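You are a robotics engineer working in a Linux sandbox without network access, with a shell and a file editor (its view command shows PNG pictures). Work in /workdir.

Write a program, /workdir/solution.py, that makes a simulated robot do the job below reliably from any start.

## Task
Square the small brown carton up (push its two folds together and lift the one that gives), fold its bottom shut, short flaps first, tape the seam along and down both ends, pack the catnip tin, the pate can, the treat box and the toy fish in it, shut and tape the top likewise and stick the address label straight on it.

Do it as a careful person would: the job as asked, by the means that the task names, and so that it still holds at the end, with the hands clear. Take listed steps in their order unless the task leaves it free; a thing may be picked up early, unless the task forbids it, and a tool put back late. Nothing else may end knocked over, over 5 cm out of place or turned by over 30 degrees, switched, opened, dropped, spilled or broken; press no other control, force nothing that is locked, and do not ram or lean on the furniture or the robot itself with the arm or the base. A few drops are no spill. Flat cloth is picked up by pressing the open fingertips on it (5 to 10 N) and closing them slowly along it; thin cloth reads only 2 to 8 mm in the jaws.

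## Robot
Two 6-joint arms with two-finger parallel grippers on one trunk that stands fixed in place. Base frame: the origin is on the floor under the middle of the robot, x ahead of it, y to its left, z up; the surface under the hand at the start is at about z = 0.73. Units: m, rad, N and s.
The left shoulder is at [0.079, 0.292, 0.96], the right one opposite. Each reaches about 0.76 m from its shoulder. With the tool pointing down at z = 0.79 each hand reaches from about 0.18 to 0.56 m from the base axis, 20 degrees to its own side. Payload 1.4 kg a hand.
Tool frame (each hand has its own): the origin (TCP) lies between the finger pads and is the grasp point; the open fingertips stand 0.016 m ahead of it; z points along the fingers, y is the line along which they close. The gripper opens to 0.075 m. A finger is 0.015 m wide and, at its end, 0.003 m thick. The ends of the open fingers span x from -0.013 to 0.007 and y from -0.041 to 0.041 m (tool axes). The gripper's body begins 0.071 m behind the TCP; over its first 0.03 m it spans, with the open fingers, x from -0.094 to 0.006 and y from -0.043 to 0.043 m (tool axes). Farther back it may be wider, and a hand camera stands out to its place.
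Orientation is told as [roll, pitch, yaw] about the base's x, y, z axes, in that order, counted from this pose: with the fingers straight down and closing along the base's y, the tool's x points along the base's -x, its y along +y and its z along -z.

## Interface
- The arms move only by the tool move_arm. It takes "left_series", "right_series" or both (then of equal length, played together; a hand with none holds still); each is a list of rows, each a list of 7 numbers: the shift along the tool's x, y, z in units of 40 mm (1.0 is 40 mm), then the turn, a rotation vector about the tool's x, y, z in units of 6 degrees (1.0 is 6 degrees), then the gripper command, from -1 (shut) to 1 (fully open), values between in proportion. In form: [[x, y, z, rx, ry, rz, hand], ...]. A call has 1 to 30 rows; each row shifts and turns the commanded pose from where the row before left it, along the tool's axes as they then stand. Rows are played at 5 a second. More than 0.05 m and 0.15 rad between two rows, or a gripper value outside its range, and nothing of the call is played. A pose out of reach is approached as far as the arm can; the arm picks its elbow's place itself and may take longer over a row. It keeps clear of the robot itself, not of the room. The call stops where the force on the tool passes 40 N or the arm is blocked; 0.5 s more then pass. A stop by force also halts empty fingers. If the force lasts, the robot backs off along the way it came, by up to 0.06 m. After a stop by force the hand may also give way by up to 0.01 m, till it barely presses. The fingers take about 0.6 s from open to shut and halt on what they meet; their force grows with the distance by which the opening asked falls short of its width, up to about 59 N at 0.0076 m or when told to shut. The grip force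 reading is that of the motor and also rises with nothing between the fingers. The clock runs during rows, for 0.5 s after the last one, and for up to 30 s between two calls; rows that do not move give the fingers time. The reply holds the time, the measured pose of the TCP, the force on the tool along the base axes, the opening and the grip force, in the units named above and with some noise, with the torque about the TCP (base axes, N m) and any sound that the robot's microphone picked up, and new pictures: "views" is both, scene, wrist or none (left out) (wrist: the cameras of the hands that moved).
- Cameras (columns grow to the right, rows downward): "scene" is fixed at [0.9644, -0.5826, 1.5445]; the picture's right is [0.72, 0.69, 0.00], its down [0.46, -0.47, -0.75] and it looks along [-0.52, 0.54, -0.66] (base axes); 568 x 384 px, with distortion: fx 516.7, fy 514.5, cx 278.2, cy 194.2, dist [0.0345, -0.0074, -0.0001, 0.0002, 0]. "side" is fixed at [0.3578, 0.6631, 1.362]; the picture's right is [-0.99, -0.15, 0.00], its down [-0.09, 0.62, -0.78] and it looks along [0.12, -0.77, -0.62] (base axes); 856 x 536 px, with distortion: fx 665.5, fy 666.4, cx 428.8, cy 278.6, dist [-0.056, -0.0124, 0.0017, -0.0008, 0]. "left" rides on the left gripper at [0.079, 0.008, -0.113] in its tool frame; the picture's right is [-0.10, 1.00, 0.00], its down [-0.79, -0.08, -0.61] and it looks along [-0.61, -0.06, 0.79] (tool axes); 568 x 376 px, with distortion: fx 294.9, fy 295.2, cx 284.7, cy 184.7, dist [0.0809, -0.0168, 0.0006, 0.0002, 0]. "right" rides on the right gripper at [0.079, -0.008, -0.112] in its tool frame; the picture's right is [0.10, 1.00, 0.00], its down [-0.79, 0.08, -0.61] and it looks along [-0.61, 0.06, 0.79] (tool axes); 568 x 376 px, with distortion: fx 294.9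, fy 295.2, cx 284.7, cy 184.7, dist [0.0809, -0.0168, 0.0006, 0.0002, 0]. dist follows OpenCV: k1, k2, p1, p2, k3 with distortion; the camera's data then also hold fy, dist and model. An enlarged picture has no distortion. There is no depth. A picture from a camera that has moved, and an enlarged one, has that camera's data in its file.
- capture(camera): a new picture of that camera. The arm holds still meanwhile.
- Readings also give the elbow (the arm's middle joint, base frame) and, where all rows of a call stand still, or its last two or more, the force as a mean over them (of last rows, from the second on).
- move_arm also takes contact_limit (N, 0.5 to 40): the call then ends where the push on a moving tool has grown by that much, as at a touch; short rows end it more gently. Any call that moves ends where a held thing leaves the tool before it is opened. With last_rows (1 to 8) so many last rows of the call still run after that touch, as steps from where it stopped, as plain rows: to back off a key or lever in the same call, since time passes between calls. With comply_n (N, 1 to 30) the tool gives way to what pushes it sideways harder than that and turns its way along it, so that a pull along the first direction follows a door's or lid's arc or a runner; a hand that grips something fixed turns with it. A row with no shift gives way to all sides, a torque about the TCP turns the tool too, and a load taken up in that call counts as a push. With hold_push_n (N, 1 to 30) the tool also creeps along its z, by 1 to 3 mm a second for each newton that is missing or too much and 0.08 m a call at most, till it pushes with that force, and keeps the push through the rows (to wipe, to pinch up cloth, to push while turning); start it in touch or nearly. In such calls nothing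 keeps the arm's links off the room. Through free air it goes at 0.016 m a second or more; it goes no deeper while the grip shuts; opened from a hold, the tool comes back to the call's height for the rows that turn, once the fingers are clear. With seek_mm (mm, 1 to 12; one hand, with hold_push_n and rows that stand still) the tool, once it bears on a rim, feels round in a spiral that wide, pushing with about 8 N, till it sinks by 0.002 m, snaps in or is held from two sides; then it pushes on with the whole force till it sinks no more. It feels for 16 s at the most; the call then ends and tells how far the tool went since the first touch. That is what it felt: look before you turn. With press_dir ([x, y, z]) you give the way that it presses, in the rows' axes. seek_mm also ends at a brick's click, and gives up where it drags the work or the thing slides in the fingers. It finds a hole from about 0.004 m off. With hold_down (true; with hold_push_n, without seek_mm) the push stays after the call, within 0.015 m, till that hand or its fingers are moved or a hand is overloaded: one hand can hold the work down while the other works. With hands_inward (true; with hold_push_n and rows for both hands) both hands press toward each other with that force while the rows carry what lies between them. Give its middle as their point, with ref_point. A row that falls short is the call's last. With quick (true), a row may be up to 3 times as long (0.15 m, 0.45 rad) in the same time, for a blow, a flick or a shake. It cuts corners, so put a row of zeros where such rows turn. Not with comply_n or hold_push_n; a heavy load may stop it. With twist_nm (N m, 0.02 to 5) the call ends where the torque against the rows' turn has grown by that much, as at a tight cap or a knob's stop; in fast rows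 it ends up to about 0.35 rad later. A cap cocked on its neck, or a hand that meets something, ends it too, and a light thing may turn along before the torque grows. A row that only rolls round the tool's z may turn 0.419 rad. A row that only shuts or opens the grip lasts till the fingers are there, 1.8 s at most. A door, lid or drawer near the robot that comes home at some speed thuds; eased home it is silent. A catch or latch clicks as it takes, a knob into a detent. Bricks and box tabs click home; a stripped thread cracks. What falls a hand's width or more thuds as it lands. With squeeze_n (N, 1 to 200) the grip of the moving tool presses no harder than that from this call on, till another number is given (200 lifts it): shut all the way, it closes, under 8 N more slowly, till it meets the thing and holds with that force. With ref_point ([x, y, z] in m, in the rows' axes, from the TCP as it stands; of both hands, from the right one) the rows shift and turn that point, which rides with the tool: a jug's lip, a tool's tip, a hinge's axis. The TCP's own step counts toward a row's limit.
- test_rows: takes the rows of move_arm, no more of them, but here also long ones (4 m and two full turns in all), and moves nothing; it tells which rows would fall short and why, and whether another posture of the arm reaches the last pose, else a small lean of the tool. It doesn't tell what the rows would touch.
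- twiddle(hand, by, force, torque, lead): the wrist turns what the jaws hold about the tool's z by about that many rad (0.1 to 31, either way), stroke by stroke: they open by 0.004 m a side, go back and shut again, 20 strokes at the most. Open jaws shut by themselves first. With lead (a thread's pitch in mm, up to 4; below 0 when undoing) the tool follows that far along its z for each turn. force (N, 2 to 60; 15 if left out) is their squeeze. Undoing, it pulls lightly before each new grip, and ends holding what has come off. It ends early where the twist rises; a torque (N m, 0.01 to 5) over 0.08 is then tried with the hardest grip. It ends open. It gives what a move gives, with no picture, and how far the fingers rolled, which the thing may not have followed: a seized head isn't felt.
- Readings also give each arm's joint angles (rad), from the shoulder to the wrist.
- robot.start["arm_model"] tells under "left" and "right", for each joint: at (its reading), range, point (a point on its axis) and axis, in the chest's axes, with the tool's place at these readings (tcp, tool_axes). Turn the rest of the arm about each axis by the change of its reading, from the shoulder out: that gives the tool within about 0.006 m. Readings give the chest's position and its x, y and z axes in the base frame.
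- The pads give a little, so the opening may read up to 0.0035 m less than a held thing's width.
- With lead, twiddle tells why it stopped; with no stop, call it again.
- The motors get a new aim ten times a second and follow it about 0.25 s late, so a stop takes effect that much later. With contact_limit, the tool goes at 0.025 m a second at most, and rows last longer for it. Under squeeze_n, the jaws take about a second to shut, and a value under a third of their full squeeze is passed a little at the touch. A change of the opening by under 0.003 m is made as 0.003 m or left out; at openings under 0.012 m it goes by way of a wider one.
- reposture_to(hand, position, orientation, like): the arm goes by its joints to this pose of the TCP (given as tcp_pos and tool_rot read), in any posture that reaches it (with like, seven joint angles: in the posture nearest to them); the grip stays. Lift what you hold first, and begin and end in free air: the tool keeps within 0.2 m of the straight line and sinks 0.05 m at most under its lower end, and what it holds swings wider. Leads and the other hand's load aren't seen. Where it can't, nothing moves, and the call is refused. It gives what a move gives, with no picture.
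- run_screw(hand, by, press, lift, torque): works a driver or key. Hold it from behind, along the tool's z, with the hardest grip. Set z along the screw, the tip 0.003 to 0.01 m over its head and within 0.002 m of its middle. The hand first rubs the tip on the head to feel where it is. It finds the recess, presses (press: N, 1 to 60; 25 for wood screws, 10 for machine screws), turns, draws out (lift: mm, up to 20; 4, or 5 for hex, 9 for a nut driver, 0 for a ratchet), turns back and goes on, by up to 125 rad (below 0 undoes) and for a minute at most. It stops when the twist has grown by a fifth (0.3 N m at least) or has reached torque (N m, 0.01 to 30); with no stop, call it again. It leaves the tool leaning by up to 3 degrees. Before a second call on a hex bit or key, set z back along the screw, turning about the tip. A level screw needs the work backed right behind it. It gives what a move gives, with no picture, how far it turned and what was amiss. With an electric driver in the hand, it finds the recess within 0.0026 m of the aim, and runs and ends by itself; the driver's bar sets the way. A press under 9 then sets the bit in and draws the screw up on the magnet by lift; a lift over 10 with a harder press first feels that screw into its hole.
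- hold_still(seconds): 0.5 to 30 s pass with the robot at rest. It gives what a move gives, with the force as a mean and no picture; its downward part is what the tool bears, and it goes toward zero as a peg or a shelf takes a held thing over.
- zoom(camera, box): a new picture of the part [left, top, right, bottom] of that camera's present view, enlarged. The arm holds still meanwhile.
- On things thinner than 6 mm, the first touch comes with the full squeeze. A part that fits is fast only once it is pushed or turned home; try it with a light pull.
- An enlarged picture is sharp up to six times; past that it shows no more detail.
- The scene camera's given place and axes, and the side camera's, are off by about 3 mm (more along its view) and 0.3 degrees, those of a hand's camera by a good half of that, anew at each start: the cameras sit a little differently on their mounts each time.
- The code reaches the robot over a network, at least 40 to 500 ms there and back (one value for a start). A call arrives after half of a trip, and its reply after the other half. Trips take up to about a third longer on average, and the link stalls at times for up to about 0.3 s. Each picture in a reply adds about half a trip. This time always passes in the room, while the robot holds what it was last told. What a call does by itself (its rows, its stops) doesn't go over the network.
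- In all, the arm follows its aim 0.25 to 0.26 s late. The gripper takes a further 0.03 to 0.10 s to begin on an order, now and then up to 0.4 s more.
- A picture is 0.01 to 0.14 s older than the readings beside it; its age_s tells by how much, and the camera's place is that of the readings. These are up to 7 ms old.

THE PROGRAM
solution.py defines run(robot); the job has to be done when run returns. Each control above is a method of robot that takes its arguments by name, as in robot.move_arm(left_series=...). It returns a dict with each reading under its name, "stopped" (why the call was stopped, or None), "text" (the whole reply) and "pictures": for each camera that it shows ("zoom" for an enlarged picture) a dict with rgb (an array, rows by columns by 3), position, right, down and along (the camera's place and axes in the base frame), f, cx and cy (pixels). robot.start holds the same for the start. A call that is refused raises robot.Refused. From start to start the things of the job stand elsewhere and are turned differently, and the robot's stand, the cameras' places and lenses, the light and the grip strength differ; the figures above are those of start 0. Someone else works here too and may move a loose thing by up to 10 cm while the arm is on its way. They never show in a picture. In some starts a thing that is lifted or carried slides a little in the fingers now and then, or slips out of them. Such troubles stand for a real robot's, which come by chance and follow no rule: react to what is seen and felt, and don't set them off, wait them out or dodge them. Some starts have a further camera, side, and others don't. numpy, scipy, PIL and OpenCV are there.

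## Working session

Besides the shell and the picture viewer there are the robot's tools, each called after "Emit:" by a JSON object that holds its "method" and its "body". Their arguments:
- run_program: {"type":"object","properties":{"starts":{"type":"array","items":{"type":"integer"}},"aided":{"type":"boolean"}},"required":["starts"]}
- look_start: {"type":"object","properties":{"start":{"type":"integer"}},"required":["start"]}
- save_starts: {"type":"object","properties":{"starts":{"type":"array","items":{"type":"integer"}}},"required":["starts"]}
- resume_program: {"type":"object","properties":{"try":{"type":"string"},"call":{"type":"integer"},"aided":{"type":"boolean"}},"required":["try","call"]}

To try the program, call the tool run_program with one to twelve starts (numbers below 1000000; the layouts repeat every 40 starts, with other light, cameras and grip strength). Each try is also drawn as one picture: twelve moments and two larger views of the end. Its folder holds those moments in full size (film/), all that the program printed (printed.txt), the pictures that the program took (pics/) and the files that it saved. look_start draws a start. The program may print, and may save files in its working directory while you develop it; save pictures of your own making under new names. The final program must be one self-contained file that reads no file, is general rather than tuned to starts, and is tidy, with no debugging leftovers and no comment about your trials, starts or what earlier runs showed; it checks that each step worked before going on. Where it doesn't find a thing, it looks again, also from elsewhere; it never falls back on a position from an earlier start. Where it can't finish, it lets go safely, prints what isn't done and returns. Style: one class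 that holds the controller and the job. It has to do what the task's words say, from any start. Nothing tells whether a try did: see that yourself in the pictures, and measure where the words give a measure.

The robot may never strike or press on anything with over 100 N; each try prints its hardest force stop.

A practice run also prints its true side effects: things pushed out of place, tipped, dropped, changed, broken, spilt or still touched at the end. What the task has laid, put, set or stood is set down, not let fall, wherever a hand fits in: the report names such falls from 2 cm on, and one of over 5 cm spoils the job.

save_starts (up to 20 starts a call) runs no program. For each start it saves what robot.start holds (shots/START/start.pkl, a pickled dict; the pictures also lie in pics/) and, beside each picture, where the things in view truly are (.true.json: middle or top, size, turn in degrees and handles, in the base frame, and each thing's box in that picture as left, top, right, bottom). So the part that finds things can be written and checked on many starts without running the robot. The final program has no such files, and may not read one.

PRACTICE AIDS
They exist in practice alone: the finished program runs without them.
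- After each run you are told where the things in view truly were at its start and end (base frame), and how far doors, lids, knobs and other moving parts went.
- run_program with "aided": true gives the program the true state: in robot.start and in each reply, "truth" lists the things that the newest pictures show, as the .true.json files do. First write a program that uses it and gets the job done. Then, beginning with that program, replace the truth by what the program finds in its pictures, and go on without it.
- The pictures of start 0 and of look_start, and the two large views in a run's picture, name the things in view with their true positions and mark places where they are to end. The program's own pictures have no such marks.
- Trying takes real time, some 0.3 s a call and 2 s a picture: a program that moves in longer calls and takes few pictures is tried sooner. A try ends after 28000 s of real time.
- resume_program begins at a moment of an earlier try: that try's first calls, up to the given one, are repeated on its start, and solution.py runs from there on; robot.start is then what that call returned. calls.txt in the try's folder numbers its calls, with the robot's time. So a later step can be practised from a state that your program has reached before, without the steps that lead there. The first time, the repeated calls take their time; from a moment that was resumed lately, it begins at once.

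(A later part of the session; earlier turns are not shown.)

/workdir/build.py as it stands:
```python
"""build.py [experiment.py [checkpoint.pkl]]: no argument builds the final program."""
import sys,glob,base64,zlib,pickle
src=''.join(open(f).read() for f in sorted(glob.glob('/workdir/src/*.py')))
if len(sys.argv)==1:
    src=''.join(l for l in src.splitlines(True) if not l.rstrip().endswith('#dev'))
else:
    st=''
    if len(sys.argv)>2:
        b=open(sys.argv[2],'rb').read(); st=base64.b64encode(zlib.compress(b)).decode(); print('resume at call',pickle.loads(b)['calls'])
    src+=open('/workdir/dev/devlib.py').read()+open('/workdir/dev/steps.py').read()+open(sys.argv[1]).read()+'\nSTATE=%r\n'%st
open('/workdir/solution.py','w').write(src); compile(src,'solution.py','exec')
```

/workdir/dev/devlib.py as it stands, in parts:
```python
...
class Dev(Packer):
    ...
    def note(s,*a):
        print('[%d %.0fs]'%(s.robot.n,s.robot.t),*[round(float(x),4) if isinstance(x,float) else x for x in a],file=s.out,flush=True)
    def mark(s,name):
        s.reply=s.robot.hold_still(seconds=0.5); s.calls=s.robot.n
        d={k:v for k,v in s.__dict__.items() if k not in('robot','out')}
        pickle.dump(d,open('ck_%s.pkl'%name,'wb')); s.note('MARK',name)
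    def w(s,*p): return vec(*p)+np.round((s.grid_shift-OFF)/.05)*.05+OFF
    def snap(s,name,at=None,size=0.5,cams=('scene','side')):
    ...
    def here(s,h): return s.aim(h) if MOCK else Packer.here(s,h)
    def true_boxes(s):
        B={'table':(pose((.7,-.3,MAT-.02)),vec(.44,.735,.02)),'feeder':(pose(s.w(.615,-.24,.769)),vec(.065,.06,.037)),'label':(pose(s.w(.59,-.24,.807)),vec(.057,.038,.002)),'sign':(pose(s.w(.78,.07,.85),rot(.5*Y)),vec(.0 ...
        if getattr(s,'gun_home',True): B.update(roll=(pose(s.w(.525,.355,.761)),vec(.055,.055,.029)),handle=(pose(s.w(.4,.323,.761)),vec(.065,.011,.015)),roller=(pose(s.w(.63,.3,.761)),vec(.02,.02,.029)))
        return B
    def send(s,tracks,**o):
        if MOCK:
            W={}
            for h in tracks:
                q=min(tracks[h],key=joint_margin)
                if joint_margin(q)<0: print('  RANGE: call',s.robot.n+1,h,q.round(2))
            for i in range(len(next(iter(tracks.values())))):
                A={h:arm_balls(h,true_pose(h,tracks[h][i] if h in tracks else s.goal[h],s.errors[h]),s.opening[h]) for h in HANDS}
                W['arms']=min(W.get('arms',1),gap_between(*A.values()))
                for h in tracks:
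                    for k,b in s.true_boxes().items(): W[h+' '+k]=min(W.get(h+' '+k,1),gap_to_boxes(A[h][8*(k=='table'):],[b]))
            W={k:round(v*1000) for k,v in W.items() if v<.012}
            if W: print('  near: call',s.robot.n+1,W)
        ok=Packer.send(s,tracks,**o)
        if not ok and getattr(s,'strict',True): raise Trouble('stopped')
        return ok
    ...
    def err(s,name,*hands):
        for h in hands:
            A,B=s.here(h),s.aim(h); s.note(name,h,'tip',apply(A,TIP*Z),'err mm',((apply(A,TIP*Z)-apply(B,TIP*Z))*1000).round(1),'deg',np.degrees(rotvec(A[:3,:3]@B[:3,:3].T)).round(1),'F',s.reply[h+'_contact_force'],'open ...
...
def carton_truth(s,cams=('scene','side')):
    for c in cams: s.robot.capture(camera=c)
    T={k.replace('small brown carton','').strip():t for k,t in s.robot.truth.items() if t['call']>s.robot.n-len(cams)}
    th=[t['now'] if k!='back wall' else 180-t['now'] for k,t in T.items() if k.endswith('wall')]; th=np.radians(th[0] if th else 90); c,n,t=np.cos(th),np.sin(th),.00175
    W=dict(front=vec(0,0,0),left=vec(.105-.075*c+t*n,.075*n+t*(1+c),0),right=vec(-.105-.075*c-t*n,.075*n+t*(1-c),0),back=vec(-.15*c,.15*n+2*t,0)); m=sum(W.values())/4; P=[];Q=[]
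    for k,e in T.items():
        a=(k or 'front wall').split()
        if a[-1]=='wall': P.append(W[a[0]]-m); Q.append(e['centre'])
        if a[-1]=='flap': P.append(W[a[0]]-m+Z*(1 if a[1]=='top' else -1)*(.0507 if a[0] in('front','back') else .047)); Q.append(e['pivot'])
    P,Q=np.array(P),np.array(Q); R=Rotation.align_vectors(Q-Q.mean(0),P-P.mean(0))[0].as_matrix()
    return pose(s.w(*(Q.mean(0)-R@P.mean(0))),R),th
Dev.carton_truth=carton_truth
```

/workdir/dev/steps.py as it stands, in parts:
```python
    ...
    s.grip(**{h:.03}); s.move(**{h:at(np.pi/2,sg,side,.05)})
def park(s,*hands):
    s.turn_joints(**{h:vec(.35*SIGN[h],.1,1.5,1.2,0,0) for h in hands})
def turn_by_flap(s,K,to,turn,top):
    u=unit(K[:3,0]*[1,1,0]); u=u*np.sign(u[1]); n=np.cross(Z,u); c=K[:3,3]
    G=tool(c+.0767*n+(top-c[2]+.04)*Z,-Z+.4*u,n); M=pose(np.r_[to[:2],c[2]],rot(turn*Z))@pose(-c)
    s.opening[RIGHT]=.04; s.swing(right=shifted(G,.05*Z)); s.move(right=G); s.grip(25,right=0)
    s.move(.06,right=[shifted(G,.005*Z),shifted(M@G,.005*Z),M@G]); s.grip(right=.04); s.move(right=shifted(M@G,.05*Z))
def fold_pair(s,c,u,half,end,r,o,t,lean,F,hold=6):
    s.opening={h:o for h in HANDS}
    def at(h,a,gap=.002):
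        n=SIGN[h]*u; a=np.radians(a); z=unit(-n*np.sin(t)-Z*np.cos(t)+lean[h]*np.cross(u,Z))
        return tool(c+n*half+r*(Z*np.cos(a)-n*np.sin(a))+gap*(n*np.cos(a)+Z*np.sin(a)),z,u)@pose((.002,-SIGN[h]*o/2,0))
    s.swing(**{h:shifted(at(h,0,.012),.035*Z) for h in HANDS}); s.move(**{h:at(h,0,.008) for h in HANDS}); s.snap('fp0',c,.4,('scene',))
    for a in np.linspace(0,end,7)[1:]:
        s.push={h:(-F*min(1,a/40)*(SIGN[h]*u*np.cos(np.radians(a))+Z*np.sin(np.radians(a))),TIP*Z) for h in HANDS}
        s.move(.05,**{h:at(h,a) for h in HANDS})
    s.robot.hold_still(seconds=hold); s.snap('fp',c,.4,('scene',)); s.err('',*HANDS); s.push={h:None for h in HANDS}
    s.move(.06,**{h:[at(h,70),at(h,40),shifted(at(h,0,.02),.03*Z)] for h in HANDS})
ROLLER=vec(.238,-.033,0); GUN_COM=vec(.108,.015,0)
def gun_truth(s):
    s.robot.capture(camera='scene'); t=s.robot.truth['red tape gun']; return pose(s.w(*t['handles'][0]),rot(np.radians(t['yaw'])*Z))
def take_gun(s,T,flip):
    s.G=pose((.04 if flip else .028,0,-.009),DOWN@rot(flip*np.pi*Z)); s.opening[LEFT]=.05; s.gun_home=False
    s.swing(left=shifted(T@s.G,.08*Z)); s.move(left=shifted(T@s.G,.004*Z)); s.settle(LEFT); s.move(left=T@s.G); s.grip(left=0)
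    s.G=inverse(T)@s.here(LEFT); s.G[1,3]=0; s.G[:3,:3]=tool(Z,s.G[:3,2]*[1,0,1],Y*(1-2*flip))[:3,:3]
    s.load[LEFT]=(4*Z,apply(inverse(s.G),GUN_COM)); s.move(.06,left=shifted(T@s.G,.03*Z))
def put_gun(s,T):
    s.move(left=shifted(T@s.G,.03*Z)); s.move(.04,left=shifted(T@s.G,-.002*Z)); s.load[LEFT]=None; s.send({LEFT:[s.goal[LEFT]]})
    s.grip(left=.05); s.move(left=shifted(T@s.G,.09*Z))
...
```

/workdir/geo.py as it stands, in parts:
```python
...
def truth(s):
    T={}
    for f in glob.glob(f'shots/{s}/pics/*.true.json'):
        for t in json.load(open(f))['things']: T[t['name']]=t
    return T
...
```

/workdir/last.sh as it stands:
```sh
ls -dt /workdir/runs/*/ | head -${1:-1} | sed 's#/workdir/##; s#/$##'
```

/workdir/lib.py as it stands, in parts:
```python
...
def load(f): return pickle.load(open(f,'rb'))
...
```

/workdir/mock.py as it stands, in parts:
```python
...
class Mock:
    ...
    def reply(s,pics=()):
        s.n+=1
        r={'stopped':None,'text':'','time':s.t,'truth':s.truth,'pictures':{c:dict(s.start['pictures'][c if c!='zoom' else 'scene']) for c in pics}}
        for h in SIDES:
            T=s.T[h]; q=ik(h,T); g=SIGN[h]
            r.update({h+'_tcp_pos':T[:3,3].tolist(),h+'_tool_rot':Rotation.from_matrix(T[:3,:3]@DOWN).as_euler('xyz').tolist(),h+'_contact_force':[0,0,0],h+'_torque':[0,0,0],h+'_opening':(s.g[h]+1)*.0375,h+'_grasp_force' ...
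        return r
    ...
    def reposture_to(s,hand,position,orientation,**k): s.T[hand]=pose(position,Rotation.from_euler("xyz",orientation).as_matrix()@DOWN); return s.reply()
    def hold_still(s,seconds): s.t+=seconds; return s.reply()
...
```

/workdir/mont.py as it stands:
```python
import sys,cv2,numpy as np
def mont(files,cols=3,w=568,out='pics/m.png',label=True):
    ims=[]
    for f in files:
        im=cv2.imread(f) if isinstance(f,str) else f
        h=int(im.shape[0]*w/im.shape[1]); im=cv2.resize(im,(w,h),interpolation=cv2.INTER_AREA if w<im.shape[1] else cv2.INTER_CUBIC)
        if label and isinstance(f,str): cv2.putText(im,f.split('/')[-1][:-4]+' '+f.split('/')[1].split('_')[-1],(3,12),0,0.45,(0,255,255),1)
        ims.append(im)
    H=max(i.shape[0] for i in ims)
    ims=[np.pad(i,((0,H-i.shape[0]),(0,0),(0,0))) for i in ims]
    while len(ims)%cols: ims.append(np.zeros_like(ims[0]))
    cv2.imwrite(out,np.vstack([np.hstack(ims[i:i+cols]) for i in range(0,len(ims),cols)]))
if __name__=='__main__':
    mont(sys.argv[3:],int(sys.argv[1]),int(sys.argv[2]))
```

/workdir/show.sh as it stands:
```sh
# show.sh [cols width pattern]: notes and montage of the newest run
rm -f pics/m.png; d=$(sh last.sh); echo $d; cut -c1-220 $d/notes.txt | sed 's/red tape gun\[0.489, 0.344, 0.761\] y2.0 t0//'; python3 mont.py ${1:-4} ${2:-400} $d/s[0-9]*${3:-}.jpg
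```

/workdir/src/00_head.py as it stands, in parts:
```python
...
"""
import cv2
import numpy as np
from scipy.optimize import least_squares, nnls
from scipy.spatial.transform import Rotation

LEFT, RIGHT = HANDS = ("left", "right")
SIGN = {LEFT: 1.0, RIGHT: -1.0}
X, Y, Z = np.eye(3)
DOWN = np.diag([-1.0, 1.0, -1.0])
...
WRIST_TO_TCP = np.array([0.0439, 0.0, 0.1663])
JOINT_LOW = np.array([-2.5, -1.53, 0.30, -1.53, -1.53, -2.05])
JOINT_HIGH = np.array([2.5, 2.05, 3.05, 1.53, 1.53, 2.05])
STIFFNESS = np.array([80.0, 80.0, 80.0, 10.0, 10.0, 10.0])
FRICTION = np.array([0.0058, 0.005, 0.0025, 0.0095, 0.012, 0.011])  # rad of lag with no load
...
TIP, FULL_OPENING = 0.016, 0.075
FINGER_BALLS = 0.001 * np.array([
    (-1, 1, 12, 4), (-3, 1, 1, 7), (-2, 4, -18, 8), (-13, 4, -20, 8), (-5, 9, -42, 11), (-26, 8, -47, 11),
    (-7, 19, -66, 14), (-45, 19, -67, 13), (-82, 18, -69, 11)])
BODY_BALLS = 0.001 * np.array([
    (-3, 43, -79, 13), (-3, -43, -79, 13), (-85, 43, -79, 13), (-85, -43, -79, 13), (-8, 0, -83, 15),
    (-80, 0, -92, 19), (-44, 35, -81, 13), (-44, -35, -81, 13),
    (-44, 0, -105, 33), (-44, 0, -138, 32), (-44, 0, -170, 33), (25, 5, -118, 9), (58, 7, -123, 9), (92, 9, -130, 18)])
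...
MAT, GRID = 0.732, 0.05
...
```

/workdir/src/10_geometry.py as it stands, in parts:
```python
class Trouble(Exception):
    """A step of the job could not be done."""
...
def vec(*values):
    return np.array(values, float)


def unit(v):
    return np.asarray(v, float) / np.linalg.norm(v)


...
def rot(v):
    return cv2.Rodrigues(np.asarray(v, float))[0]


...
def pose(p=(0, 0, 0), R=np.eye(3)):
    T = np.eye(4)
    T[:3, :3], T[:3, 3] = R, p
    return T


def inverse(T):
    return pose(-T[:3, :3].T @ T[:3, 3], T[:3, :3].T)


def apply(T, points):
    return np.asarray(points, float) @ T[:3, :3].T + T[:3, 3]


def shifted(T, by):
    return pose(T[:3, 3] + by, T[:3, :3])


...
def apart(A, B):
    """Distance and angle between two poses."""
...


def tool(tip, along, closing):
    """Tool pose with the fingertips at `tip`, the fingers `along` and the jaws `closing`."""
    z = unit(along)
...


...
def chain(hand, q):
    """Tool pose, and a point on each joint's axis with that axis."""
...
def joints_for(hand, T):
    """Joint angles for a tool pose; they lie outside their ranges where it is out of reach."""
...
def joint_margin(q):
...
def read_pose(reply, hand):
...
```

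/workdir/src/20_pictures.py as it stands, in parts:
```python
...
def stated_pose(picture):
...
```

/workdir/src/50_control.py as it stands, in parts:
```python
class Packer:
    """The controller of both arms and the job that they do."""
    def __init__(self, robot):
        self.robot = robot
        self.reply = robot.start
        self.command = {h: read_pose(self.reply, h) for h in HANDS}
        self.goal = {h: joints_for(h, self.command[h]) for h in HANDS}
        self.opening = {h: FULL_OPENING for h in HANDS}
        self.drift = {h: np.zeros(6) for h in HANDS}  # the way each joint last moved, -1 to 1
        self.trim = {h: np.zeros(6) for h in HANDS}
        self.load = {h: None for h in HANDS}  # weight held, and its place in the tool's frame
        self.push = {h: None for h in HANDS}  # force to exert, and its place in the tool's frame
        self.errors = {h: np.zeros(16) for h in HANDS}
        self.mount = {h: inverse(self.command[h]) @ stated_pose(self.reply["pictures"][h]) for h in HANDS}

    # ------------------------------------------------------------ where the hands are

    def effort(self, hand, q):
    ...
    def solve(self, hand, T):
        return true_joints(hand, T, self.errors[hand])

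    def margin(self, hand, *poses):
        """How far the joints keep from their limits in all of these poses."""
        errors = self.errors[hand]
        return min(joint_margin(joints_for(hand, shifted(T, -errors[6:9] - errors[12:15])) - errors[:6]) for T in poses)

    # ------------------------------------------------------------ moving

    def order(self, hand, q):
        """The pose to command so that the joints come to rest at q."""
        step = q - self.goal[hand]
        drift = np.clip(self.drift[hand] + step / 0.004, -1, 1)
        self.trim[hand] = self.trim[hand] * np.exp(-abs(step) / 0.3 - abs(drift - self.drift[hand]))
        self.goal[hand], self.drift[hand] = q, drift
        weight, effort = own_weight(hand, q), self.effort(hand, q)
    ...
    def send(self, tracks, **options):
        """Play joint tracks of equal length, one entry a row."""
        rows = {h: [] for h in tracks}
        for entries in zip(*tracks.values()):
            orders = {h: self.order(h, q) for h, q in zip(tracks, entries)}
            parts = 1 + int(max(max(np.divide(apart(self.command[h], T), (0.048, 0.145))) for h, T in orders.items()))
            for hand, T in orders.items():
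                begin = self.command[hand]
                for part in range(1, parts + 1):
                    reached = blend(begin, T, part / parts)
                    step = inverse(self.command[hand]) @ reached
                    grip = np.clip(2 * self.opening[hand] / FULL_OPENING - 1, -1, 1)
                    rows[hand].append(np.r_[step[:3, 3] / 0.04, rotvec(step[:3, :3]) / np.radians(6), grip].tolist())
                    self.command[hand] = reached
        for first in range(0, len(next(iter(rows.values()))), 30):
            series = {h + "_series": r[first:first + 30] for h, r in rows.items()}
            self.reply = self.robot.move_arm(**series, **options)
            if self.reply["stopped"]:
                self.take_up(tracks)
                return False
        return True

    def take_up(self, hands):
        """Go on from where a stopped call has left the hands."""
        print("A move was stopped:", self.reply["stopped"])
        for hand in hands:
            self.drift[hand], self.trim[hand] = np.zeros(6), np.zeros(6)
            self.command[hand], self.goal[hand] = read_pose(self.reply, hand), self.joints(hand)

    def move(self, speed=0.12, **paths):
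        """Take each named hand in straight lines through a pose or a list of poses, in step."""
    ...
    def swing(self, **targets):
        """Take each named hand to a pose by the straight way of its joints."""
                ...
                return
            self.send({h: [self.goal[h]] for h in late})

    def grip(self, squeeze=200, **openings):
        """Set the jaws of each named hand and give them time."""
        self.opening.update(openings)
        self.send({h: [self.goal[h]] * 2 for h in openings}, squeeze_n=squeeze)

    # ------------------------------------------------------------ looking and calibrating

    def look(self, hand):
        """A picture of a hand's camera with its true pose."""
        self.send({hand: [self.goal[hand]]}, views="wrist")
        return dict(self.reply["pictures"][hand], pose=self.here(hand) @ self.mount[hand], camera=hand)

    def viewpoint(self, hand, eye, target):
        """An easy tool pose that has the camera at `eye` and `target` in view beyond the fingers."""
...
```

View /workdir/pics/m.png

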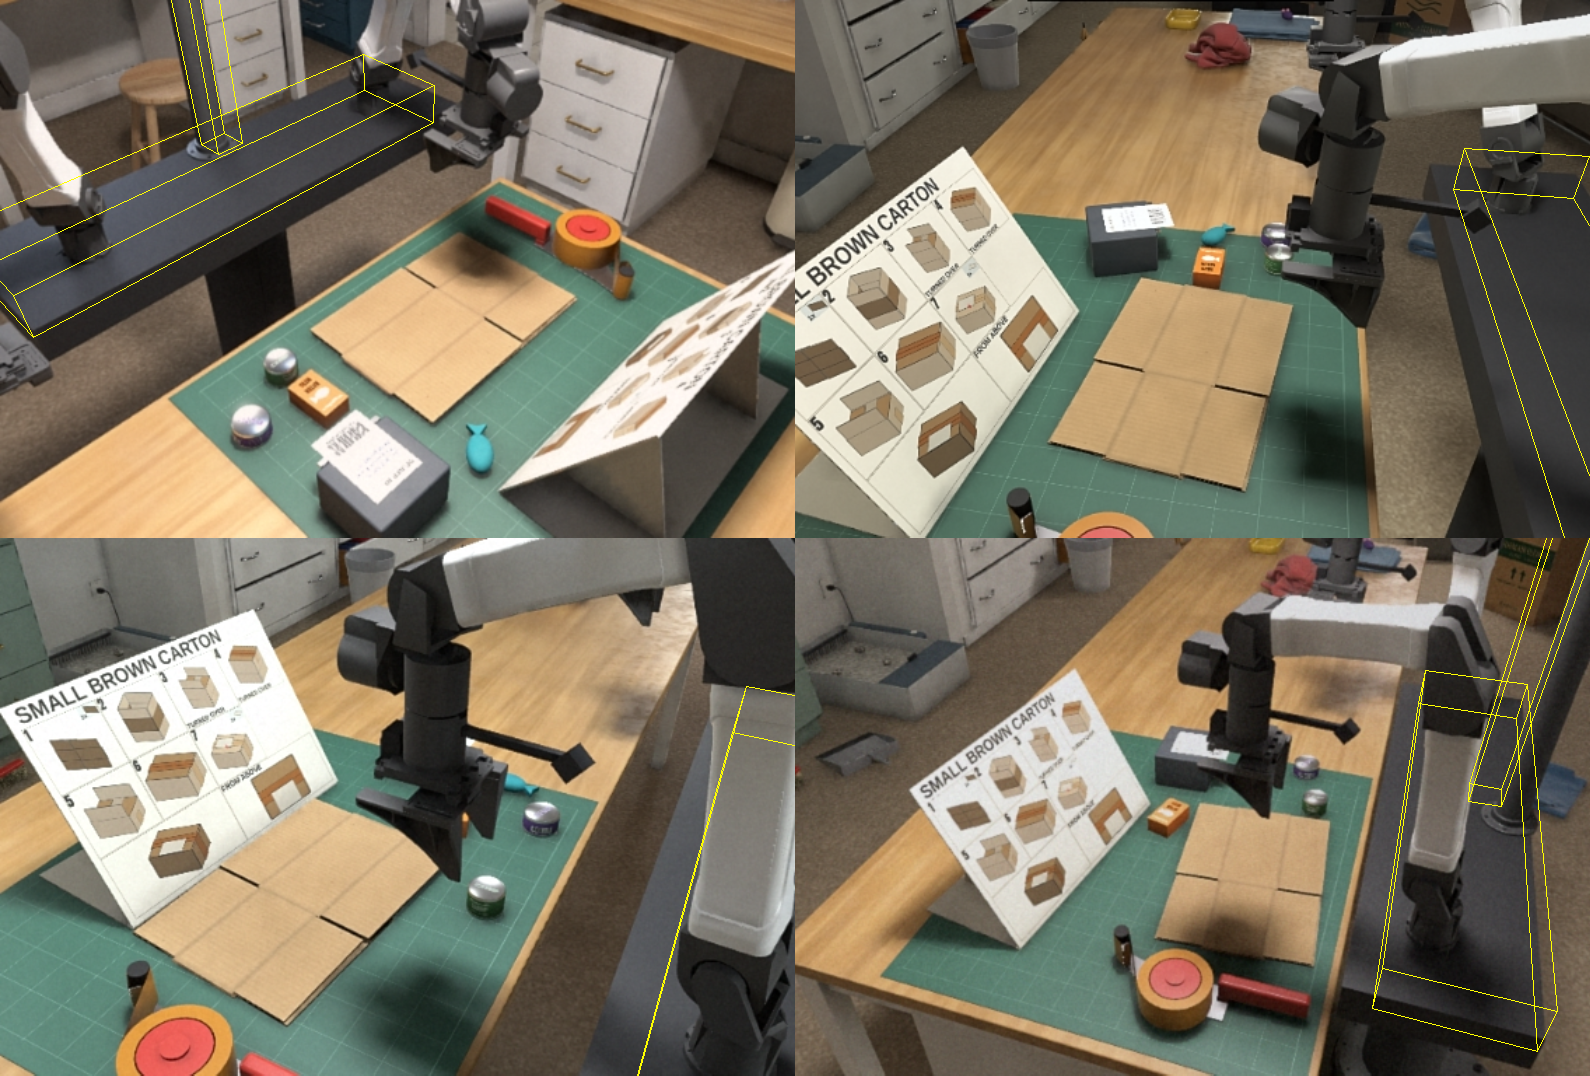

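```bash
cd /workdir && cp -r src /tmp/src_old && cat > src/15_bodies.py <<'E'


# ---------------------------------------------------------------- bodies
# Arms and what they hold are balls (x, y, z, radius); other things are boxes (pose, half size).

def hand_balls(hand, opening):
    """Balls that cover a gripper and its camera, in the tool's frame, fingertips first."""
    finger = FINGER_BALLS + vec(0, opening / 2, 0, 0)
    return np.vstack([np.stack([finger, finger * vec(1, -1, 1, 1)], 1).reshape(-1, 4),
                      BODY_BALLS * vec(1, SIGN[hand], 1, 1)])


def placed(T, balls):
    return np.column_stack([apply(T, balls[:, :3]), balls[:, 3]])


def arm_balls(hand, q, carried):
    """Balls that cover an arm in posture q, with those that its tool carries first."""
    T, points, axes = chain(hand, q)
    steps = np.arange(6)[:, None] / 5
    links = np.vstack([points[4] + np.outer((0.045, 0.072), axes[4]), points[3] + steps * (points[2] - points[3]),
                       points[2] + steps[1:] * (points[1] - points[2])])
    return np.vstack([placed(T, carried), np.column_stack([links, [0.034] * 2 + [0.042] * 11])])


def ball_gaps(balls, boxes):
    """The gap between each ball and the box nearest to it."""
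    frames, halves = (np.array(part) for part in zip(*boxes))
    beyond = abs((balls[None, :, :3] - frames[:, None, :3, 3]) @ frames[:, :3, :3]) - halves[:, None]
    return (np.linalg.norm(np.maximum(beyond, 0), axis=2) + np.minimum(beyond.max(2), 0)).min(0) - balls[:, 3]


def gap_between(a, b):
    return np.min(cdist(a[:, :3], b[:, :3]) - a[:, 3:] - b[:, 3])


def gun_boxes(T):
    return [(T @ pose(centre), vec(*half)) for centre, half in GUN_PARTS]


def carton_panels(K, shear, flaps):
    """The four walls, then the flaps of the upper end, then those of the lower end, long and short in turn.

    K has x along the long walls and z toward the upper end. A panel's x runs round the carton and its y outward.
    """
    c, s = np.cos(shear), np.sin(shear)
    long = pose((WIDTH / 2 * c, -WIDTH / 2 * s - BOARD / 2, 0), rot(np.pi * Z)), LENGTH / 2, LONG_HINGE
    short = pose((LENGTH / 2 + BOARD / 2 * s, BOARD / 2 * c, 0), rot(-shear * Z)), WIDTH / 2, SHORT_HINGE
    sides = [(K @ half_turn @ T, half, hinge) for half_turn in (np.eye(4), np.diag([-1.0, -1, 1, 1]))
             for T, half, hinge in (long, short)]
    panels = [(T, vec(half, BOARD / 2, hinge)) for T, half, hinge in sides]
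    for end, angles in zip((1, -1), flaps):
        panels += [(T @ pose(end * hinge * Z, rot(end * angle * X)) @ pose(end * FLAP / 2 * Z),
                    vec(half - SLOT, BOARD / 2, FLAP / 2)) for (T, half, hinge), angle in zip(sides, angles)]
    return panels
E
python3 - <<'E'
t=open('src/00_head.py').read()
t=t.replace("import cv2\n","import itertools\n\nimport cv2\n").replace("from scipy.spatial.transform","from scipy.spatial.distance import cdist\nfrom scipy.spatial.transform").replace("-1.53, 0.30,","-1.53, 0.38,")
t+='''
# Carton.
LENGTH, WIDTH, BOARD, FLAP, SLOT = 0.21, 0.15, 0.0035, 0.076, 0.002
LONG_HINGE, SHORT_HINGE = 0.0507, 0.047

# Tape gun, in a frame at the middle of its handle with x toward the roller and z along the roll's axis.
ROLL, ROLLER, ROLLER_RADIUS = np.array([0.13, 0.027, 0]), np.array([0.238, -0.033, 0]), 0.012
GUN_WEIGHT, GUN_BALANCE = 4.0, np.array([0.108, 0.015, 0])
GUN_PARTS = (((0.005, 0, 0), (0.065, 0.011, 0.015)), ((0.13, 0.027, 0), (0.053, 0.053, 0.029)),
             ((0.218, -0.015, 0), (0.033, 0.03, 0.029)))
GUN_BALLS = 0.001 * np.array([(-45, 0, 0, 17), (-15, 0, 0, 17), (110, 7, 0, 34), (150, 7, 0, 34), (110, 47, 0, 34),
                              (150, 47, 0, 34), (195, -5, 0, 28), (232, -25, 14, 20), (232, -25, -14, 20)])
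'''
open('src/00_head.py','w').write(t)
t=open('src/50_control.py').read()
t=t.replace('''stated_pose(self.reply["pictures"][h]) for h in HANDS}
''','''stated_pose(self.reply["pictures"][h]) for h in HANDS}
        self.held = {h: np.zeros((0, 4)) for h in HANDS}
        self.solids = {"stand": [(pose((0, 0, 0.83)), vec(0.15, 0.45, 0.035)), (pose((-0.04, 0, 1.2)), vec(0.03, 0.03, 0.35))]}
''')
i=t.index("    def margin("); j=t.index("    # ------------------------------------------------------------ moving")
t=t[:i]+t[j:]
t=t.replace('''            if self.reply["stopped"]:
''','''            if self.reply["stopped"] or "out of reach" in self.reply["text"]:
''').replace('''self.reply["stopped"])
        for hand in hands:''','''self.reply["stopped"] or "out of reach")
        for hand in hands:''')
i=t.index("    # ------------------------------------------------------------ looking and calibrating")
open('src/60_looking.py','w').write('\n'+t[i:]); open('src/50_control.py','w').write(t[:i-1])
E
cat > src/55_planning.py <<'E'

    # ------------------------------------------------------------ choosing poses and ways

    def posture(self, hand, T):
        """Joint angles for a pose, good enough for planning."""
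        errors = self.errors[hand]
        return joints_for(hand, shifted(T, -errors[6:9] - errors[12:15])) - errors[:6]

    def margin(self, hand, *poses):
        """How far the joints keep from their limits in all of these poses."""
        return min(joint_margin(self.posture(hand, T)) for T in poses)

    def balls(self, hand, q=None, opening=None):
        errors = self.errors[hand]
        carried = np.vstack([hand_balls(hand, self.opening[hand] if opening is None else opening), self.held[hand]])
        return arm_balls(hand, (self.goal[hand] if q is None else q) + errors[:6], carried) + np.r_[errors[6:9] + errors[12:15], 0]

    def boxes(self, but=()):
        return [box for name, boxes in self.solids.items() if name not in but for box in boxes]

    def ease(self, hand, poses, boxes, opening=None, arms=(), least=-np.inf):
        """1 where the joints and the arm have all the room they need in these poses, under 0 where they have none.

        The fingertips may touch. The reckoning is cut short once it is under `least`.
        """
        postures = [self.posture(hand, T) for T in poses]
        ease = min(1, min(map(joint_margin, postures)) / EASY_MARGIN)
        for q in postures:
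            if ease <= least:
                break
            balls = self.balls(hand, q, opening)
            gaps = ball_gaps(balls, boxes)
            gaps[:12] += np.repeat((1, 0.018, 0.008), 4)
            ease = min(ease, min([gaps.min()] + [gap_between(balls, arm) for arm in arms]) / EASY_GAP)
        return ease

    @staticmethod
    def best(rate, *choices):
        """The best rating and the picks that give it, one from each list; earlier picks are preferred."""
        top, chosen = -np.inf, None
        for ranks in sorted(itertools.product(*(range(len(c)) for c in choices)), key=sum):
            picks = [c[i] for c, i in zip(choices, ranks)]
            rating = rate(top + 0.02, *picks)
            if rating > top + 0.02:
                top, chosen = rating, picks
            if top >= 0.97:
                break
        return top, chosen

    def pick(self, hand, plan, *choices, but=(), opening=None, arms=()):
        """The choices for which `plan` gives the easiest poses."""
        boxes = self.boxes(but)
        ease, picks = self.best(lambda least, *p: self.ease(hand, plan(*p), boxes, opening, arms, least), *choices)
        self.note("pick", hand, round(ease, 2), picks)  #dev
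        if ease < 0:
            raise Trouble(f"the {hand} arm has no room for its next move")
        return picks

    def way_room(self, hand, stops, boxes, arm, least):
        """By how much an arm has more room than it needs on its way through these postures."""
        legs = [np.linspace(a, b, 1 + int(abs(b - a) @ JOINT_REACH / 0.015), endpoint=False) for a, b in zip(stops, stops[1:])]
        way = np.vstack(legs + [stops[-1]])

        def gap(q):
            balls = self.balls(hand, q)
            return min(ball_gaps(balls, boxes).min(), gap_between(balls, arm))

        count = np.arange(len(way))
        needs = np.minimum(np.minimum(gap(way[0]) + 0.002 * count, gap(way[-1]) + 0.002 * count[::-1]) - 0.004, 0.025)
        room = np.inf
        for i in np.argsort(count % 4, kind="stable"):
            room = min(room, gap(way[i]) - needs[i])
            if room <= least:
                break
        return room

    def travel(self, hand, target):
        """Take a hand to a pose or a posture, round whatever is in the way."""
        begin, end = self.goal[hand], self.solve(hand, target) if target.ndim == 2 else target
        boxes, arm = self.boxes(), self.balls(OTHER[hand])
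        lifts = [lift * vec(0, -1, 0, 0, 0, 0) for lift in (0, 0.15, 0.3, 0.5, 0.8)]
        detours = np.random.default_rng(0).normal(vec(0, -0.3, 0, 0, 0, 0), 0.4, (200, 6))
        ways = [[begin + a, end + b] for a in lifts for b in lifts] + [[(begin + end) / 2 + d] for d in detours[:100]]
        ways += [[begin + a / 2, end + b / 2] for a, b in zip(detours, detours[::-1])]
        ways = [np.array([begin, *np.clip(way, JOINT_LOW, JOINT_HIGH), end]) for way in ways]
        most, chosen = -np.inf, None
        for stops in sorted(ways, key=lambda stops: np.linalg.norm(np.diff(stops, axis=0) * JOINT_REACH, axis=1).sum()):
            room = self.way_room(hand, stops, boxes, arm, most)
            if room > most:
                most, chosen = room, stops
            if most >= 0:
                break
        if most < 0: self.note("travel", hand, "room", most)  #dev
        if most < -0.02:
            raise Trouble(f"the {hand} arm finds no free way")
        legs = [np.linspace(a, b, 2 + int(abs(b - a).max() / 0.1))[1:] for a, b in zip(chosen, chosen[1:])]
        return self.send({hand: np.vstack(legs)})

    def park(self, *hands):
        for hand in hands:
            self.travel(hand, PARKED * vec(SIGN[hand], 1, 1, 1, 1, 1))
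E
python3 - <<'E'
t=open('src/00_head.py').read()
t=t.replace("X, Y, Z = np.eye(3)","OTHER = {LEFT: RIGHT, RIGHT: LEFT}\nX, Y, Z = np.eye(3)")
t=t.replace("STIFFNESS =","JOINT_REACH = np.array([0.5, 0.5, 0.4, 0.27, 0.2, 0.12])\nPARKED = np.array([0.45, -0.1, 1.5, 1.2, 0.0, 0.0])\nEASY_MARGIN, EASY_GAP = 0.2, 0.02\nSTIFFNESS =")
open('src/00_head.py','w').write(t)
t=open('dev/devlib.py').read()
i=t.index("    def true_boxes"); j=t.index("        ok=Packer.send")
t=t[:i]+'''    def furnish(s):
        s.held=getattr(s,'held',{h:np.zeros((0,4)) for h in HANDS})
        s.solids={"stand": [(pose((0, 0, 0.83)), vec(0.15, 0.45, 0.035)), (pose((-0.04, 0, 1.2)), vec(0.03, 0.03, 0.35))],'table':[(pose((.7,-.3,MAT-.02)),vec(.44,.735,.02))],'feeder':[(pose(s.w(.615,-.24,.769)),vec(.065,.06,.037))],'label':[(pose(s.w(.59,-.24,.807)),vec(.057,.038,.002))],'sign':[(pose(s.w(.78,.07,.85),rot(.5*Y)),vec(.003,.21,.14))],'gun':gun_boxes(pose(s.w(.396,.323,.761),rot(.035*Z)))}
    def send(s,tracks,**o):
        W={}
        for h in tracks:
            q=min(tracks[h],key=joint_margin)
            if joint_margin(q)<0: s.note('RANGE',h,q.round(2))
        if MOCK and hasattr(s,'solids'):
            for i in range(len(next(iter(tracks.values())))):
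                A={h:s.balls(h,tracks[h][i] if h in tracks else None) for h in HANDS}
                W['arms']=min(W.get('arms',1),gap_between(*A.values()))
                for h in tracks:
                    for k,b in s.solids.items():
                        if k!='carton': W[h+' '+k]=min(W.get(h+' '+k,1),ball_gaps(A[h][8*(k=='table'):],b).min())
            W={k:round(v*1000) for k,v in W.items() if v<.006}
            if W: s.note('near',W)
'''+t[j:]
t=t.replace("""for x in a],file=s.out,flush=True)
""","""for x in a],file=s.out,flush=True)
        if MOCK and a and isinstance(a[0],str) and a[0] in('near','RANGE','pick','travel'): print(' ',s.robot.n,*a)
""")
t=t.replace("""    return pose(s.w(*(Q.mean(0)-R@P.mean(0))),R),th
""","""    K=pose(s.w(*(Q.mean(0)-R@P.mean(0))),R); A={k.replace('small brown carton ',''):t for k,t in s.robot.truth.items()}
    F=np.radians([[A.get('%s %s flap'%(a,e),{}).get('now',0) for a in ('front','left','back','right')] for e in ('top','bottom')])
    if not MOCK and hasattr(s,'solids'): s.solids['carton']=carton_panels(K,th,F)
    return K,th
""")
open('dev/devlib.py','w').write(t)
t=open('dev/steps.py').read()
i=t.index('def park'); j=t.index('def gun_truth')
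t=t[:i]+'''def turn_by_flap(s,K,to,turn,top):
    u=unit(K[:3,0]*[1,1,0]); c=K[:3,3]; M=pose(np.r_[to[:2],c[2]],rot(turn*Z))@pose(-c)
    def plan(h,side,sg,lean,bend):
        n=side*np.cross(Z,u); G=tool(c+.0767*n+(top-c[2]+.045)*Z,-Z+lean*u+bend*n,sg*n); up=pose((0,0,-.045))
        return [G@up,G,shifted(G,.005*Z),shifted(M@G,.005*Z),M@G,M@G@up]
    e,p=s.best(lambda least,*p:s.ease(p[0],plan(*p),s.boxes(('carton',)),.04,least=least),HANDS,(1,-1),(1,-1),(0,.3,-.3,.6,-.6),(0,)); s.note('pick',e,p); h=p[0]; P=plan(*p)
    s.opening[h]=.04; s.travel(h,P[0]); s.move(**{h:P[1]}); s.grip(25,**{h:0})
    s.move(.06,**{h:P[2:5]}); s.grip(**{h:.04}); s.move(**{h:P[5]}); s.solids['carton']=[(M@T,b) for T,b in s.solids['carton']]; s.park(h)
def fold_pair(s,c,u,half,end,r,o,F,hold=6):
    s.opening={h:o for h in HANDS}; O={}
    def at(h,a,gap=.002,p=None):
        t,lean=p or O[h]; n=SIGN[h]*u; a=np.radians(a); z=unit(-n*np.sin(t)-Z*np.cos(t)+lean*np.cross(u,Z))
        return tool(c+n*half+r*(Z*np.cos(a)-n*np.sin(a))+gap*(n*np.cos(a)+Z*np.sin(a)),z,u)@pose((.002,-SIGN[h]*o/2,0))
    for h in HANDS: O[h]=s.pick(h,lambda *p:[shifted(at(h,0,.012,p),.04*Z),at(h,end,0,p)],(.7,.8,.9),(.1,.3,-.1,.5,.7),but=('carton',))
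    for h in HANDS: s.travel(h,shifted(at(h,0,.012),.04*Z))
    s.move(**{h:at(h,0,.008) for h in HANDS}); s.snap('fp0',c,.4,('scene',))
    for a in np.linspace(0,end,7)[1:]:
        s.push={h:(-F*min(1,a/40)*(SIGN[h]*u*np.cos(np.radians(a))+Z*np.sin(np.radians(a))),TIP*Z) for h in HANDS}
        s.move(.05,**{h:at(h,a) for h in HANDS})
    s.robot.hold_still(seconds=hold); s.snap('fp',c,.4,('scene',)); s.err('',*HANDS); s.push={h:None for h in HANDS}
    s.move(.06,**{h:[at(h,70),at(h,40),shifted(at(h,0,.02),.03*Z)] for h in HANDS})
'''+t[j:]
t=t.replace("s.gun_home=False\n    s.swing(left=shifted(T@s.G,.08*Z))","s.solids['gun']=gun_boxes(T)\n    s.travel(LEFT,shifted(T@s.G,.08*Z)); del s.solids['gun']").replace("s.load[LEFT]=(4*Z,apply(inverse(s.G),GUN_COM)); s.move(.06,left=shifted(T@s.G,.03*Z))","s.load[LEFT]=(4*Z,apply(inverse(s.G),GUN_BALANCE)); s.move(.06,left=shifted(T@s.G,.03*Z)); s.held[LEFT]=placed(inverse(s.G),GUN_BALLS)").replace("    s.move(left=shifted(T@s.G,.03*Z)); s.move(.04","    s.move(left=shifted(T@s.G,.03*Z)); s.held[LEFT]=np.zeros((0,4)); s.move(.04")
open('dev/steps.py','w').write(t)
E
cat > dev/e19.py <<'E'
def experiment(s):
    s.watch=('','red tape gun'); D=np.radians; s.furnish()
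    K,th=s.carton_truth()
    if MOCK: K=pose(s.w(.422,.04,.858),rot(1.57*Z)); s.solids['carton']=carton_panels(K,1.57,[[0,1.2,0,1.2],[0]*4])
    turn_by_flap(s,K,s.w(.42,.02,0),D(-60),.909)
    K,th=s.carton_truth()
    if MOCK: K=pose(s.w(.42,.02,.858),rot(D(30)*Z))
    u=unit(K[:3,1]*[1,1,0]); u=u*np.sign(u[1])
    fold_pair(s,K[:3,3]+.0507*Z,u,.0767,90,.052,.025,6); s.carton_truth(); s.park(*HANDS); s.snap('long',K[:3,3],.5)
    T=gun_truth(s); take_gun(s,T,0); T2=pose(s.w(.40,.355,.761),rot(D(-80)*Z))@pose((-.13,-.027,0)); put_gun(s,T2)
    s.snap('turned',(.42,.35,.8),.5,('scene',)); T=T2 if MOCK else gun_truth(s); s.note(T2[:3,3],T[:3,3]); take_gun(s,T,1); s.snap('flipped',(.42,.35,.8),.5,('scene',)); s.note(s.G); s.mark('gun')
    h=RIGHT; a=read_pose(s.reply,h); r=s.robot.reposture_to(hand=h,position=s.reply[h+'_tcp_pos'],orientation=s.reply[h+'_tool_rot']); s.note('reposture',apart(a,read_pose(r,h)))
E
python3 build.py dev/e19.py runs/037_start0/ck_short.pkl && time python3 mock.py
```

```text
resume at call 236
  238 pick 1 ['right', 1, 1, 0.6, 0]
  247 pick left 1 [0.7, 0.1]
  247 pick right 1 [0.7, 0.5]
mock ok 51 calls 81 s
real	0m1.237s
user	0m1.222s
sys	0m0.120s
```

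Emit:
{"method": "resume_program", "body": {"try": "037_start0", "call": 236, "aided": true}}

```text
start 0: the program ran to its end; ended at 513 s after 26 calls; force stops 0; side effects: kitten carton back bottom is still touched; kitten carton front bottom is still touched; picture: runs/039_start0/film.png
truly, at the start (base frame, m): small brown carton middle [0.46, 0.14, 0.734], turned -90.0 degrees; catnip tin middle [0.368, -0.196, 0.75], turned 91.0 degrees; small brown carton inside top [0.415, 0.14, 0.81], turned -90.0 degrees; pate can middle [0.418, -0.288, 0.747], turned -147.0 degrees; treat box middle [0.448, -0.195, 0.748], turned -87.0 degrees; toy fish middle [0.657, -0.101, 0.743], turned -46.0 degrees; address label middle [0.59, -0.24, 0.807], turned -90.0 degrees; small brown carton left bottom flap middle [0.375, 0.17, 0.74], turned to 0.0 degrees (shut 90.0, open 0.0); small brown carton front bottom flap middle [0.371, 0.14, 0.734], turned to 0.0 degrees (shut 90.0, open 0.0); small brown carton left wall middle [0.46, 0.17, 0.74], turned to 2.0 degrees (shut 90.0, open 0.0); small brown carton back bottom flap middle [0.371, -0.01, 0.743], turned to 0.0 degrees (shut 90.0, open 0.0); small brown carton left top flap middle [0.545, 0.17, 0.74], turned to 0.0 degrees (shut 90.0, open 0.0); small brown carton front top flap middle [0.549, 0.14, 0.734], turned to 0.0 degrees (shut 90.0, open 0.0); small brown carton back wall middle [0.46, -0.01, 0.743], turned to 178.0 degrees (shut 90.0, open 0.0); small brown carton right bottom flap middle [0.375, -0.04, 0.736], turned to -0.0 degrees (shut 90.0, open 0.0); red tape gun middle [0.489, 0.344, 0.761], turned 2.0 degrees
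truly, at the end (base frame, m): small brown carton middle [0.379, 0.081, 0.878], turned -148.0 degrees; catnip tin middle [0.327, -0.403, 0.748], turned 91.0 degrees; pate can middle [0.32, -0.488, 0.745], turned -148.0 degrees; treat box middle [0.423, -0.421, 0.746], turned -87.0 degrees; toy fish middle [0.657, -0.101, 0.743], turned -46.0 degrees; address label middle [0.59, -0.24, 0.807], turned -90.0 degrees; small brown carton back bottom flap middle [0.458, -0.054, 0.968], turned to -6.1 degrees (shut 90.0, open 0.0); small brown carton front bottom flap middle [0.381, 0.084, 0.966], turned to -0.8 degrees (shut 90.0, open 0.0); small brown carton back wall middle [0.454, -0.053, 0.88], turned to 92.9 degrees (shut 90.0, open 0.0); small brown carton right bottom flap middle [0.358, -0.023, 0.941], turned to 69.0 degrees (shut 90.0, open 0.0); small brown carton left bottom flap middle [0.477, 0.055, 0.935], turned to 71.6 degrees (shut 90.0, open 0.0); small brown carton right wall middle [0.326, -0.042, 0.882], turned to 87.1 degrees (shut 90.0, open 0.0); small brown carton left wall middle [0.507, 0.071, 0.875], turned to 87.1 degrees (shut 90.0, open 0.0); small brown carton back top flap middle [0.449, -0.051, 0.791], turned to 8.0 degrees (shut 90.0, open 0.0); small brown carton front top flap middle [0.375, 0.083, 0.789], turned to -6.7 degrees (shut 90.0, open 0.0); small brown carton right top flap middle [0.323, -0.045, 0.797], turned to -1.4 degrees (shut 90.0, open 0.0)
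truly, parts that move: small brown carton left bottom flap turns from 90 (shut) to 0 (open) degrees: 0 at the start, 0 to 71.9 on the way, 71.6 at the end; small brown carton front bottom flap turns from 90 (shut) to 0 (open) degrees: 0 at the start, -1.4 to 8.1 on the way, -0.8 at the end; small brown carton left wall turns from 90 (shut) to 0 (open) degrees: 2 at the start, 2 to 90.2 on the way, 87.1 at the end; small brown carton back bottom flap turns from 90 (shut) to 0 (open) degrees: 0 at the start, -6.1 to 7.8 on the way, -6.1 at the end; small brown carton left top flap turns from 90 (shut) to 0 (open) degrees: 0 at the start, 0 to 2.3 on the way, 2.3 at the end; small brown carton front top flap turns from 90 (shut) to 0 (open) degrees: 0 at the start, -17.6 to 0 on the way, -6.7 at the end; small brown carton back wall turns from 90 (shut) to 0 (open) degrees: 178 at the start, 89.8 to 178 on the way, 92.9 at the end; small brown carton right bottom flap turns from 90 (shut) to 0 (open) degrees: -0 at the start, -0 to 69.4 on the way, 69 at the end
A move was stopped: stopped in row 9 (left hand): the held thing left the tool; the commanded pose is now the measured one
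```

```bash
cd /workdir && sh show.sh 3 480
```

```text
runs/039_start0
[238 0s] pick 1 ['right', 1, 1, 0.6, 0]
[247 488s] pick left 1 [0.7, 0.1]
[247 488s] pick right 1 [0.7, 0.5]
[251 497s] SNAP fp0 [0.383, 0.093, 0.858] y-150.0 t90 bb=-2 bt=1 bw=93 fb=-1 ft=-0 lb=72 lw=87 rb=69 rt=0 rw=87
[259 510s] SNAP fp [0.397, 0.07, 0.855] y-151.0 t90 bb=8 bt=20 bw=90 fb=7 ft=-18 lb=72 lt=2 lw=90 rb=69 rw=90
[259 510s]  left tip [0.394 0.046 0.946] err mm [-8.2 14.1 27.4] deg [-0.5  1.4  1.1] F [-8.5, 14.7, 26.6] open 0.0276
[259 510s]  right tip [ 0.466 -0.046  0.94 ] err mm [ 50.3 -51.7  24.3] deg [-7.2 -9.3 -9.2] F [-1.2, -15.2, 19.7] open 0.0269
[260 513s] TEXT stopped in row 9 (left hand): the held thing left the tool; the commanded pose is now the measured one
[260 513s] py", line 865, in fold_pair
    s.move(.06,**{h:[at(h,70),at(h,40),shifted(at(h,0,.02),.03*Z)] for h in HANDS})
    ~~~~~~^^^^^^^^^^^^^^^^^^^^^^^^^^^^^^^^^^^^^^^^^^^^^^^^^^^^^^^^^^^^^^^^^^^^^^^^^
  File "solution.py", line 503, in move
    return self.send(tracks)
           ~~~~~~~~~^^^^^^^^
  File "solution.py", line 757, in send
    if not ok and getattr(s,'strict',True): raise Trouble('stopped')
                                            ^^^^^^^^^^^^^^^^^^^^^^^^
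<run_path>.Trouble: stopped

[260 513s] end left tip [0.374 0.07  0.976] err mm [0. 0. 0.] deg [0. 0. 0.] F [-0.4, -0.1, 0.0] open 0.0247
[260 513s] end right tip [ 0.453 -0.043  0.965] err mm [0. 0. 0.] deg [0. 0. 0.] F [0.0, 0.1, -0.5] open 0.0254
[262 513s] SNAP end [0.379, 0.081, 0.878] y-148.0 t89 bb=-6 bt=8 bw=93 fb=-1 ft=-7 lb=72 lw=87 rb=69 rt=-1 rw=87
```

View /workdir/pics/m.png

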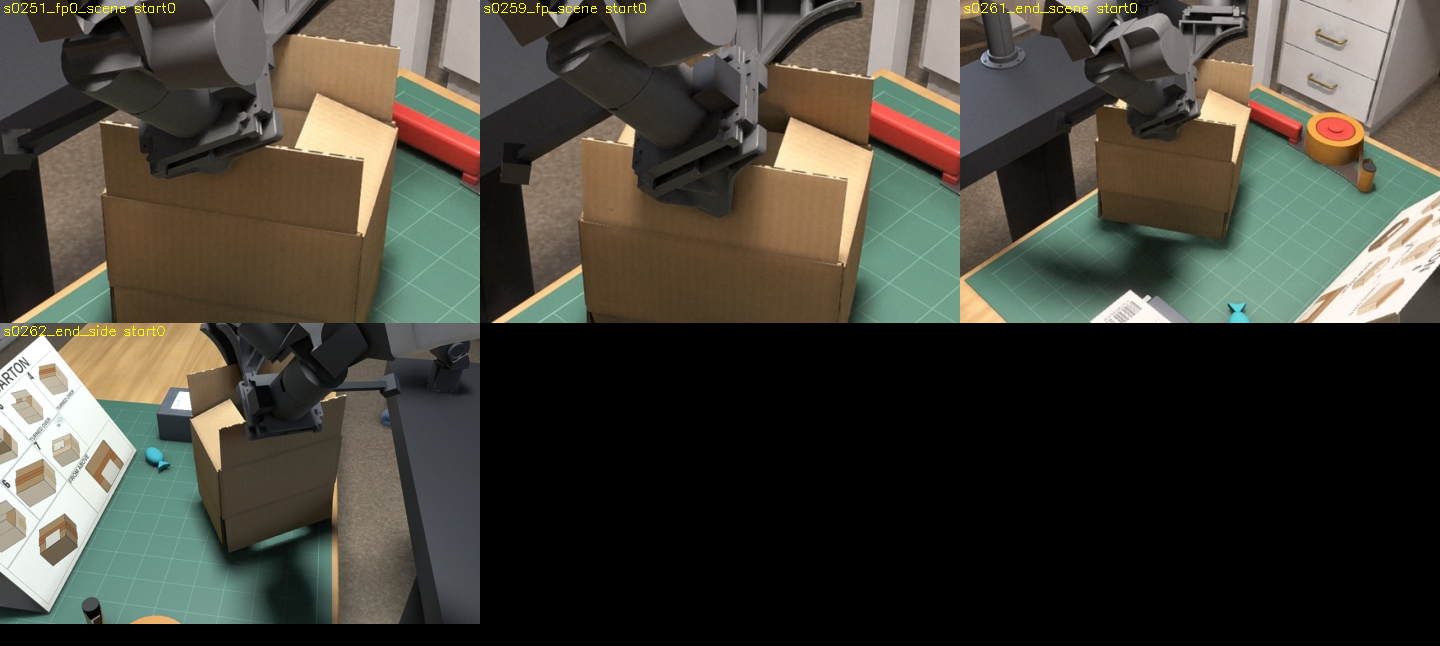

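```bash
cd /workdir
cat > dev/e20.py <<'E'
def experiment(s):
    s.watch=('',); D=np.radians; s.furnish(); s.strict=False
    K,th=s.carton_truth()
    if MOCK: K=pose(s.w(.422,.04,.858),rot(1.57*Z)); s.solids['carton']=carton_panels(K,1.57,[[0,1.2,0,1.2],[0]*4])
    u=unit(K[:3,0]*[1,1,0]); u=u*np.sign(u[1]); c=K[:3,3]; h=LEFT
    def at(o,z): return tool(c+u*(.1095-o/2)+(.047+z)*Z-.04*X,-Z+.05*X,u)
    s.opening[h]=.06; s.travel(h,at(.05,.06)); s.move(.04,left=at(.055,-.03)); s.snap('d',c,.4,('scene',))
    for o in (.045,.035,.028,.022,.016):
        s.opening[h]=o; s.send({h:[s.solve(h,at(o,-.033))]*3},squeeze_n=20); s.robot.hold_still(seconds=2); s.snap('d',c,.4,('scene',)); s.err('',h); s.note(s.reply['left_grasp_force'])
    s.opening[h]=.06; s.move(.04,left=[at(.06,-.03),at(.05,.06)]); s.park(h); s.snap('d',c,.4,('scene',)); s.mark('deep')
    h=RIGHT; a=read_pose(s.reply,h); r=s.robot.reposture_to(hand=h,position=s.reply[h+'_tcp_pos'],orientation=s.reply[h+'_tool_rot']); s.note('reposture',apart(a,read_pose(r,h)))
E
python3 build.py dev/e20.py runs/037_start0/ck_short.pkl && python3 mock.py
```

```text
resume at call 236
mock ok 25 calls 30 s
```

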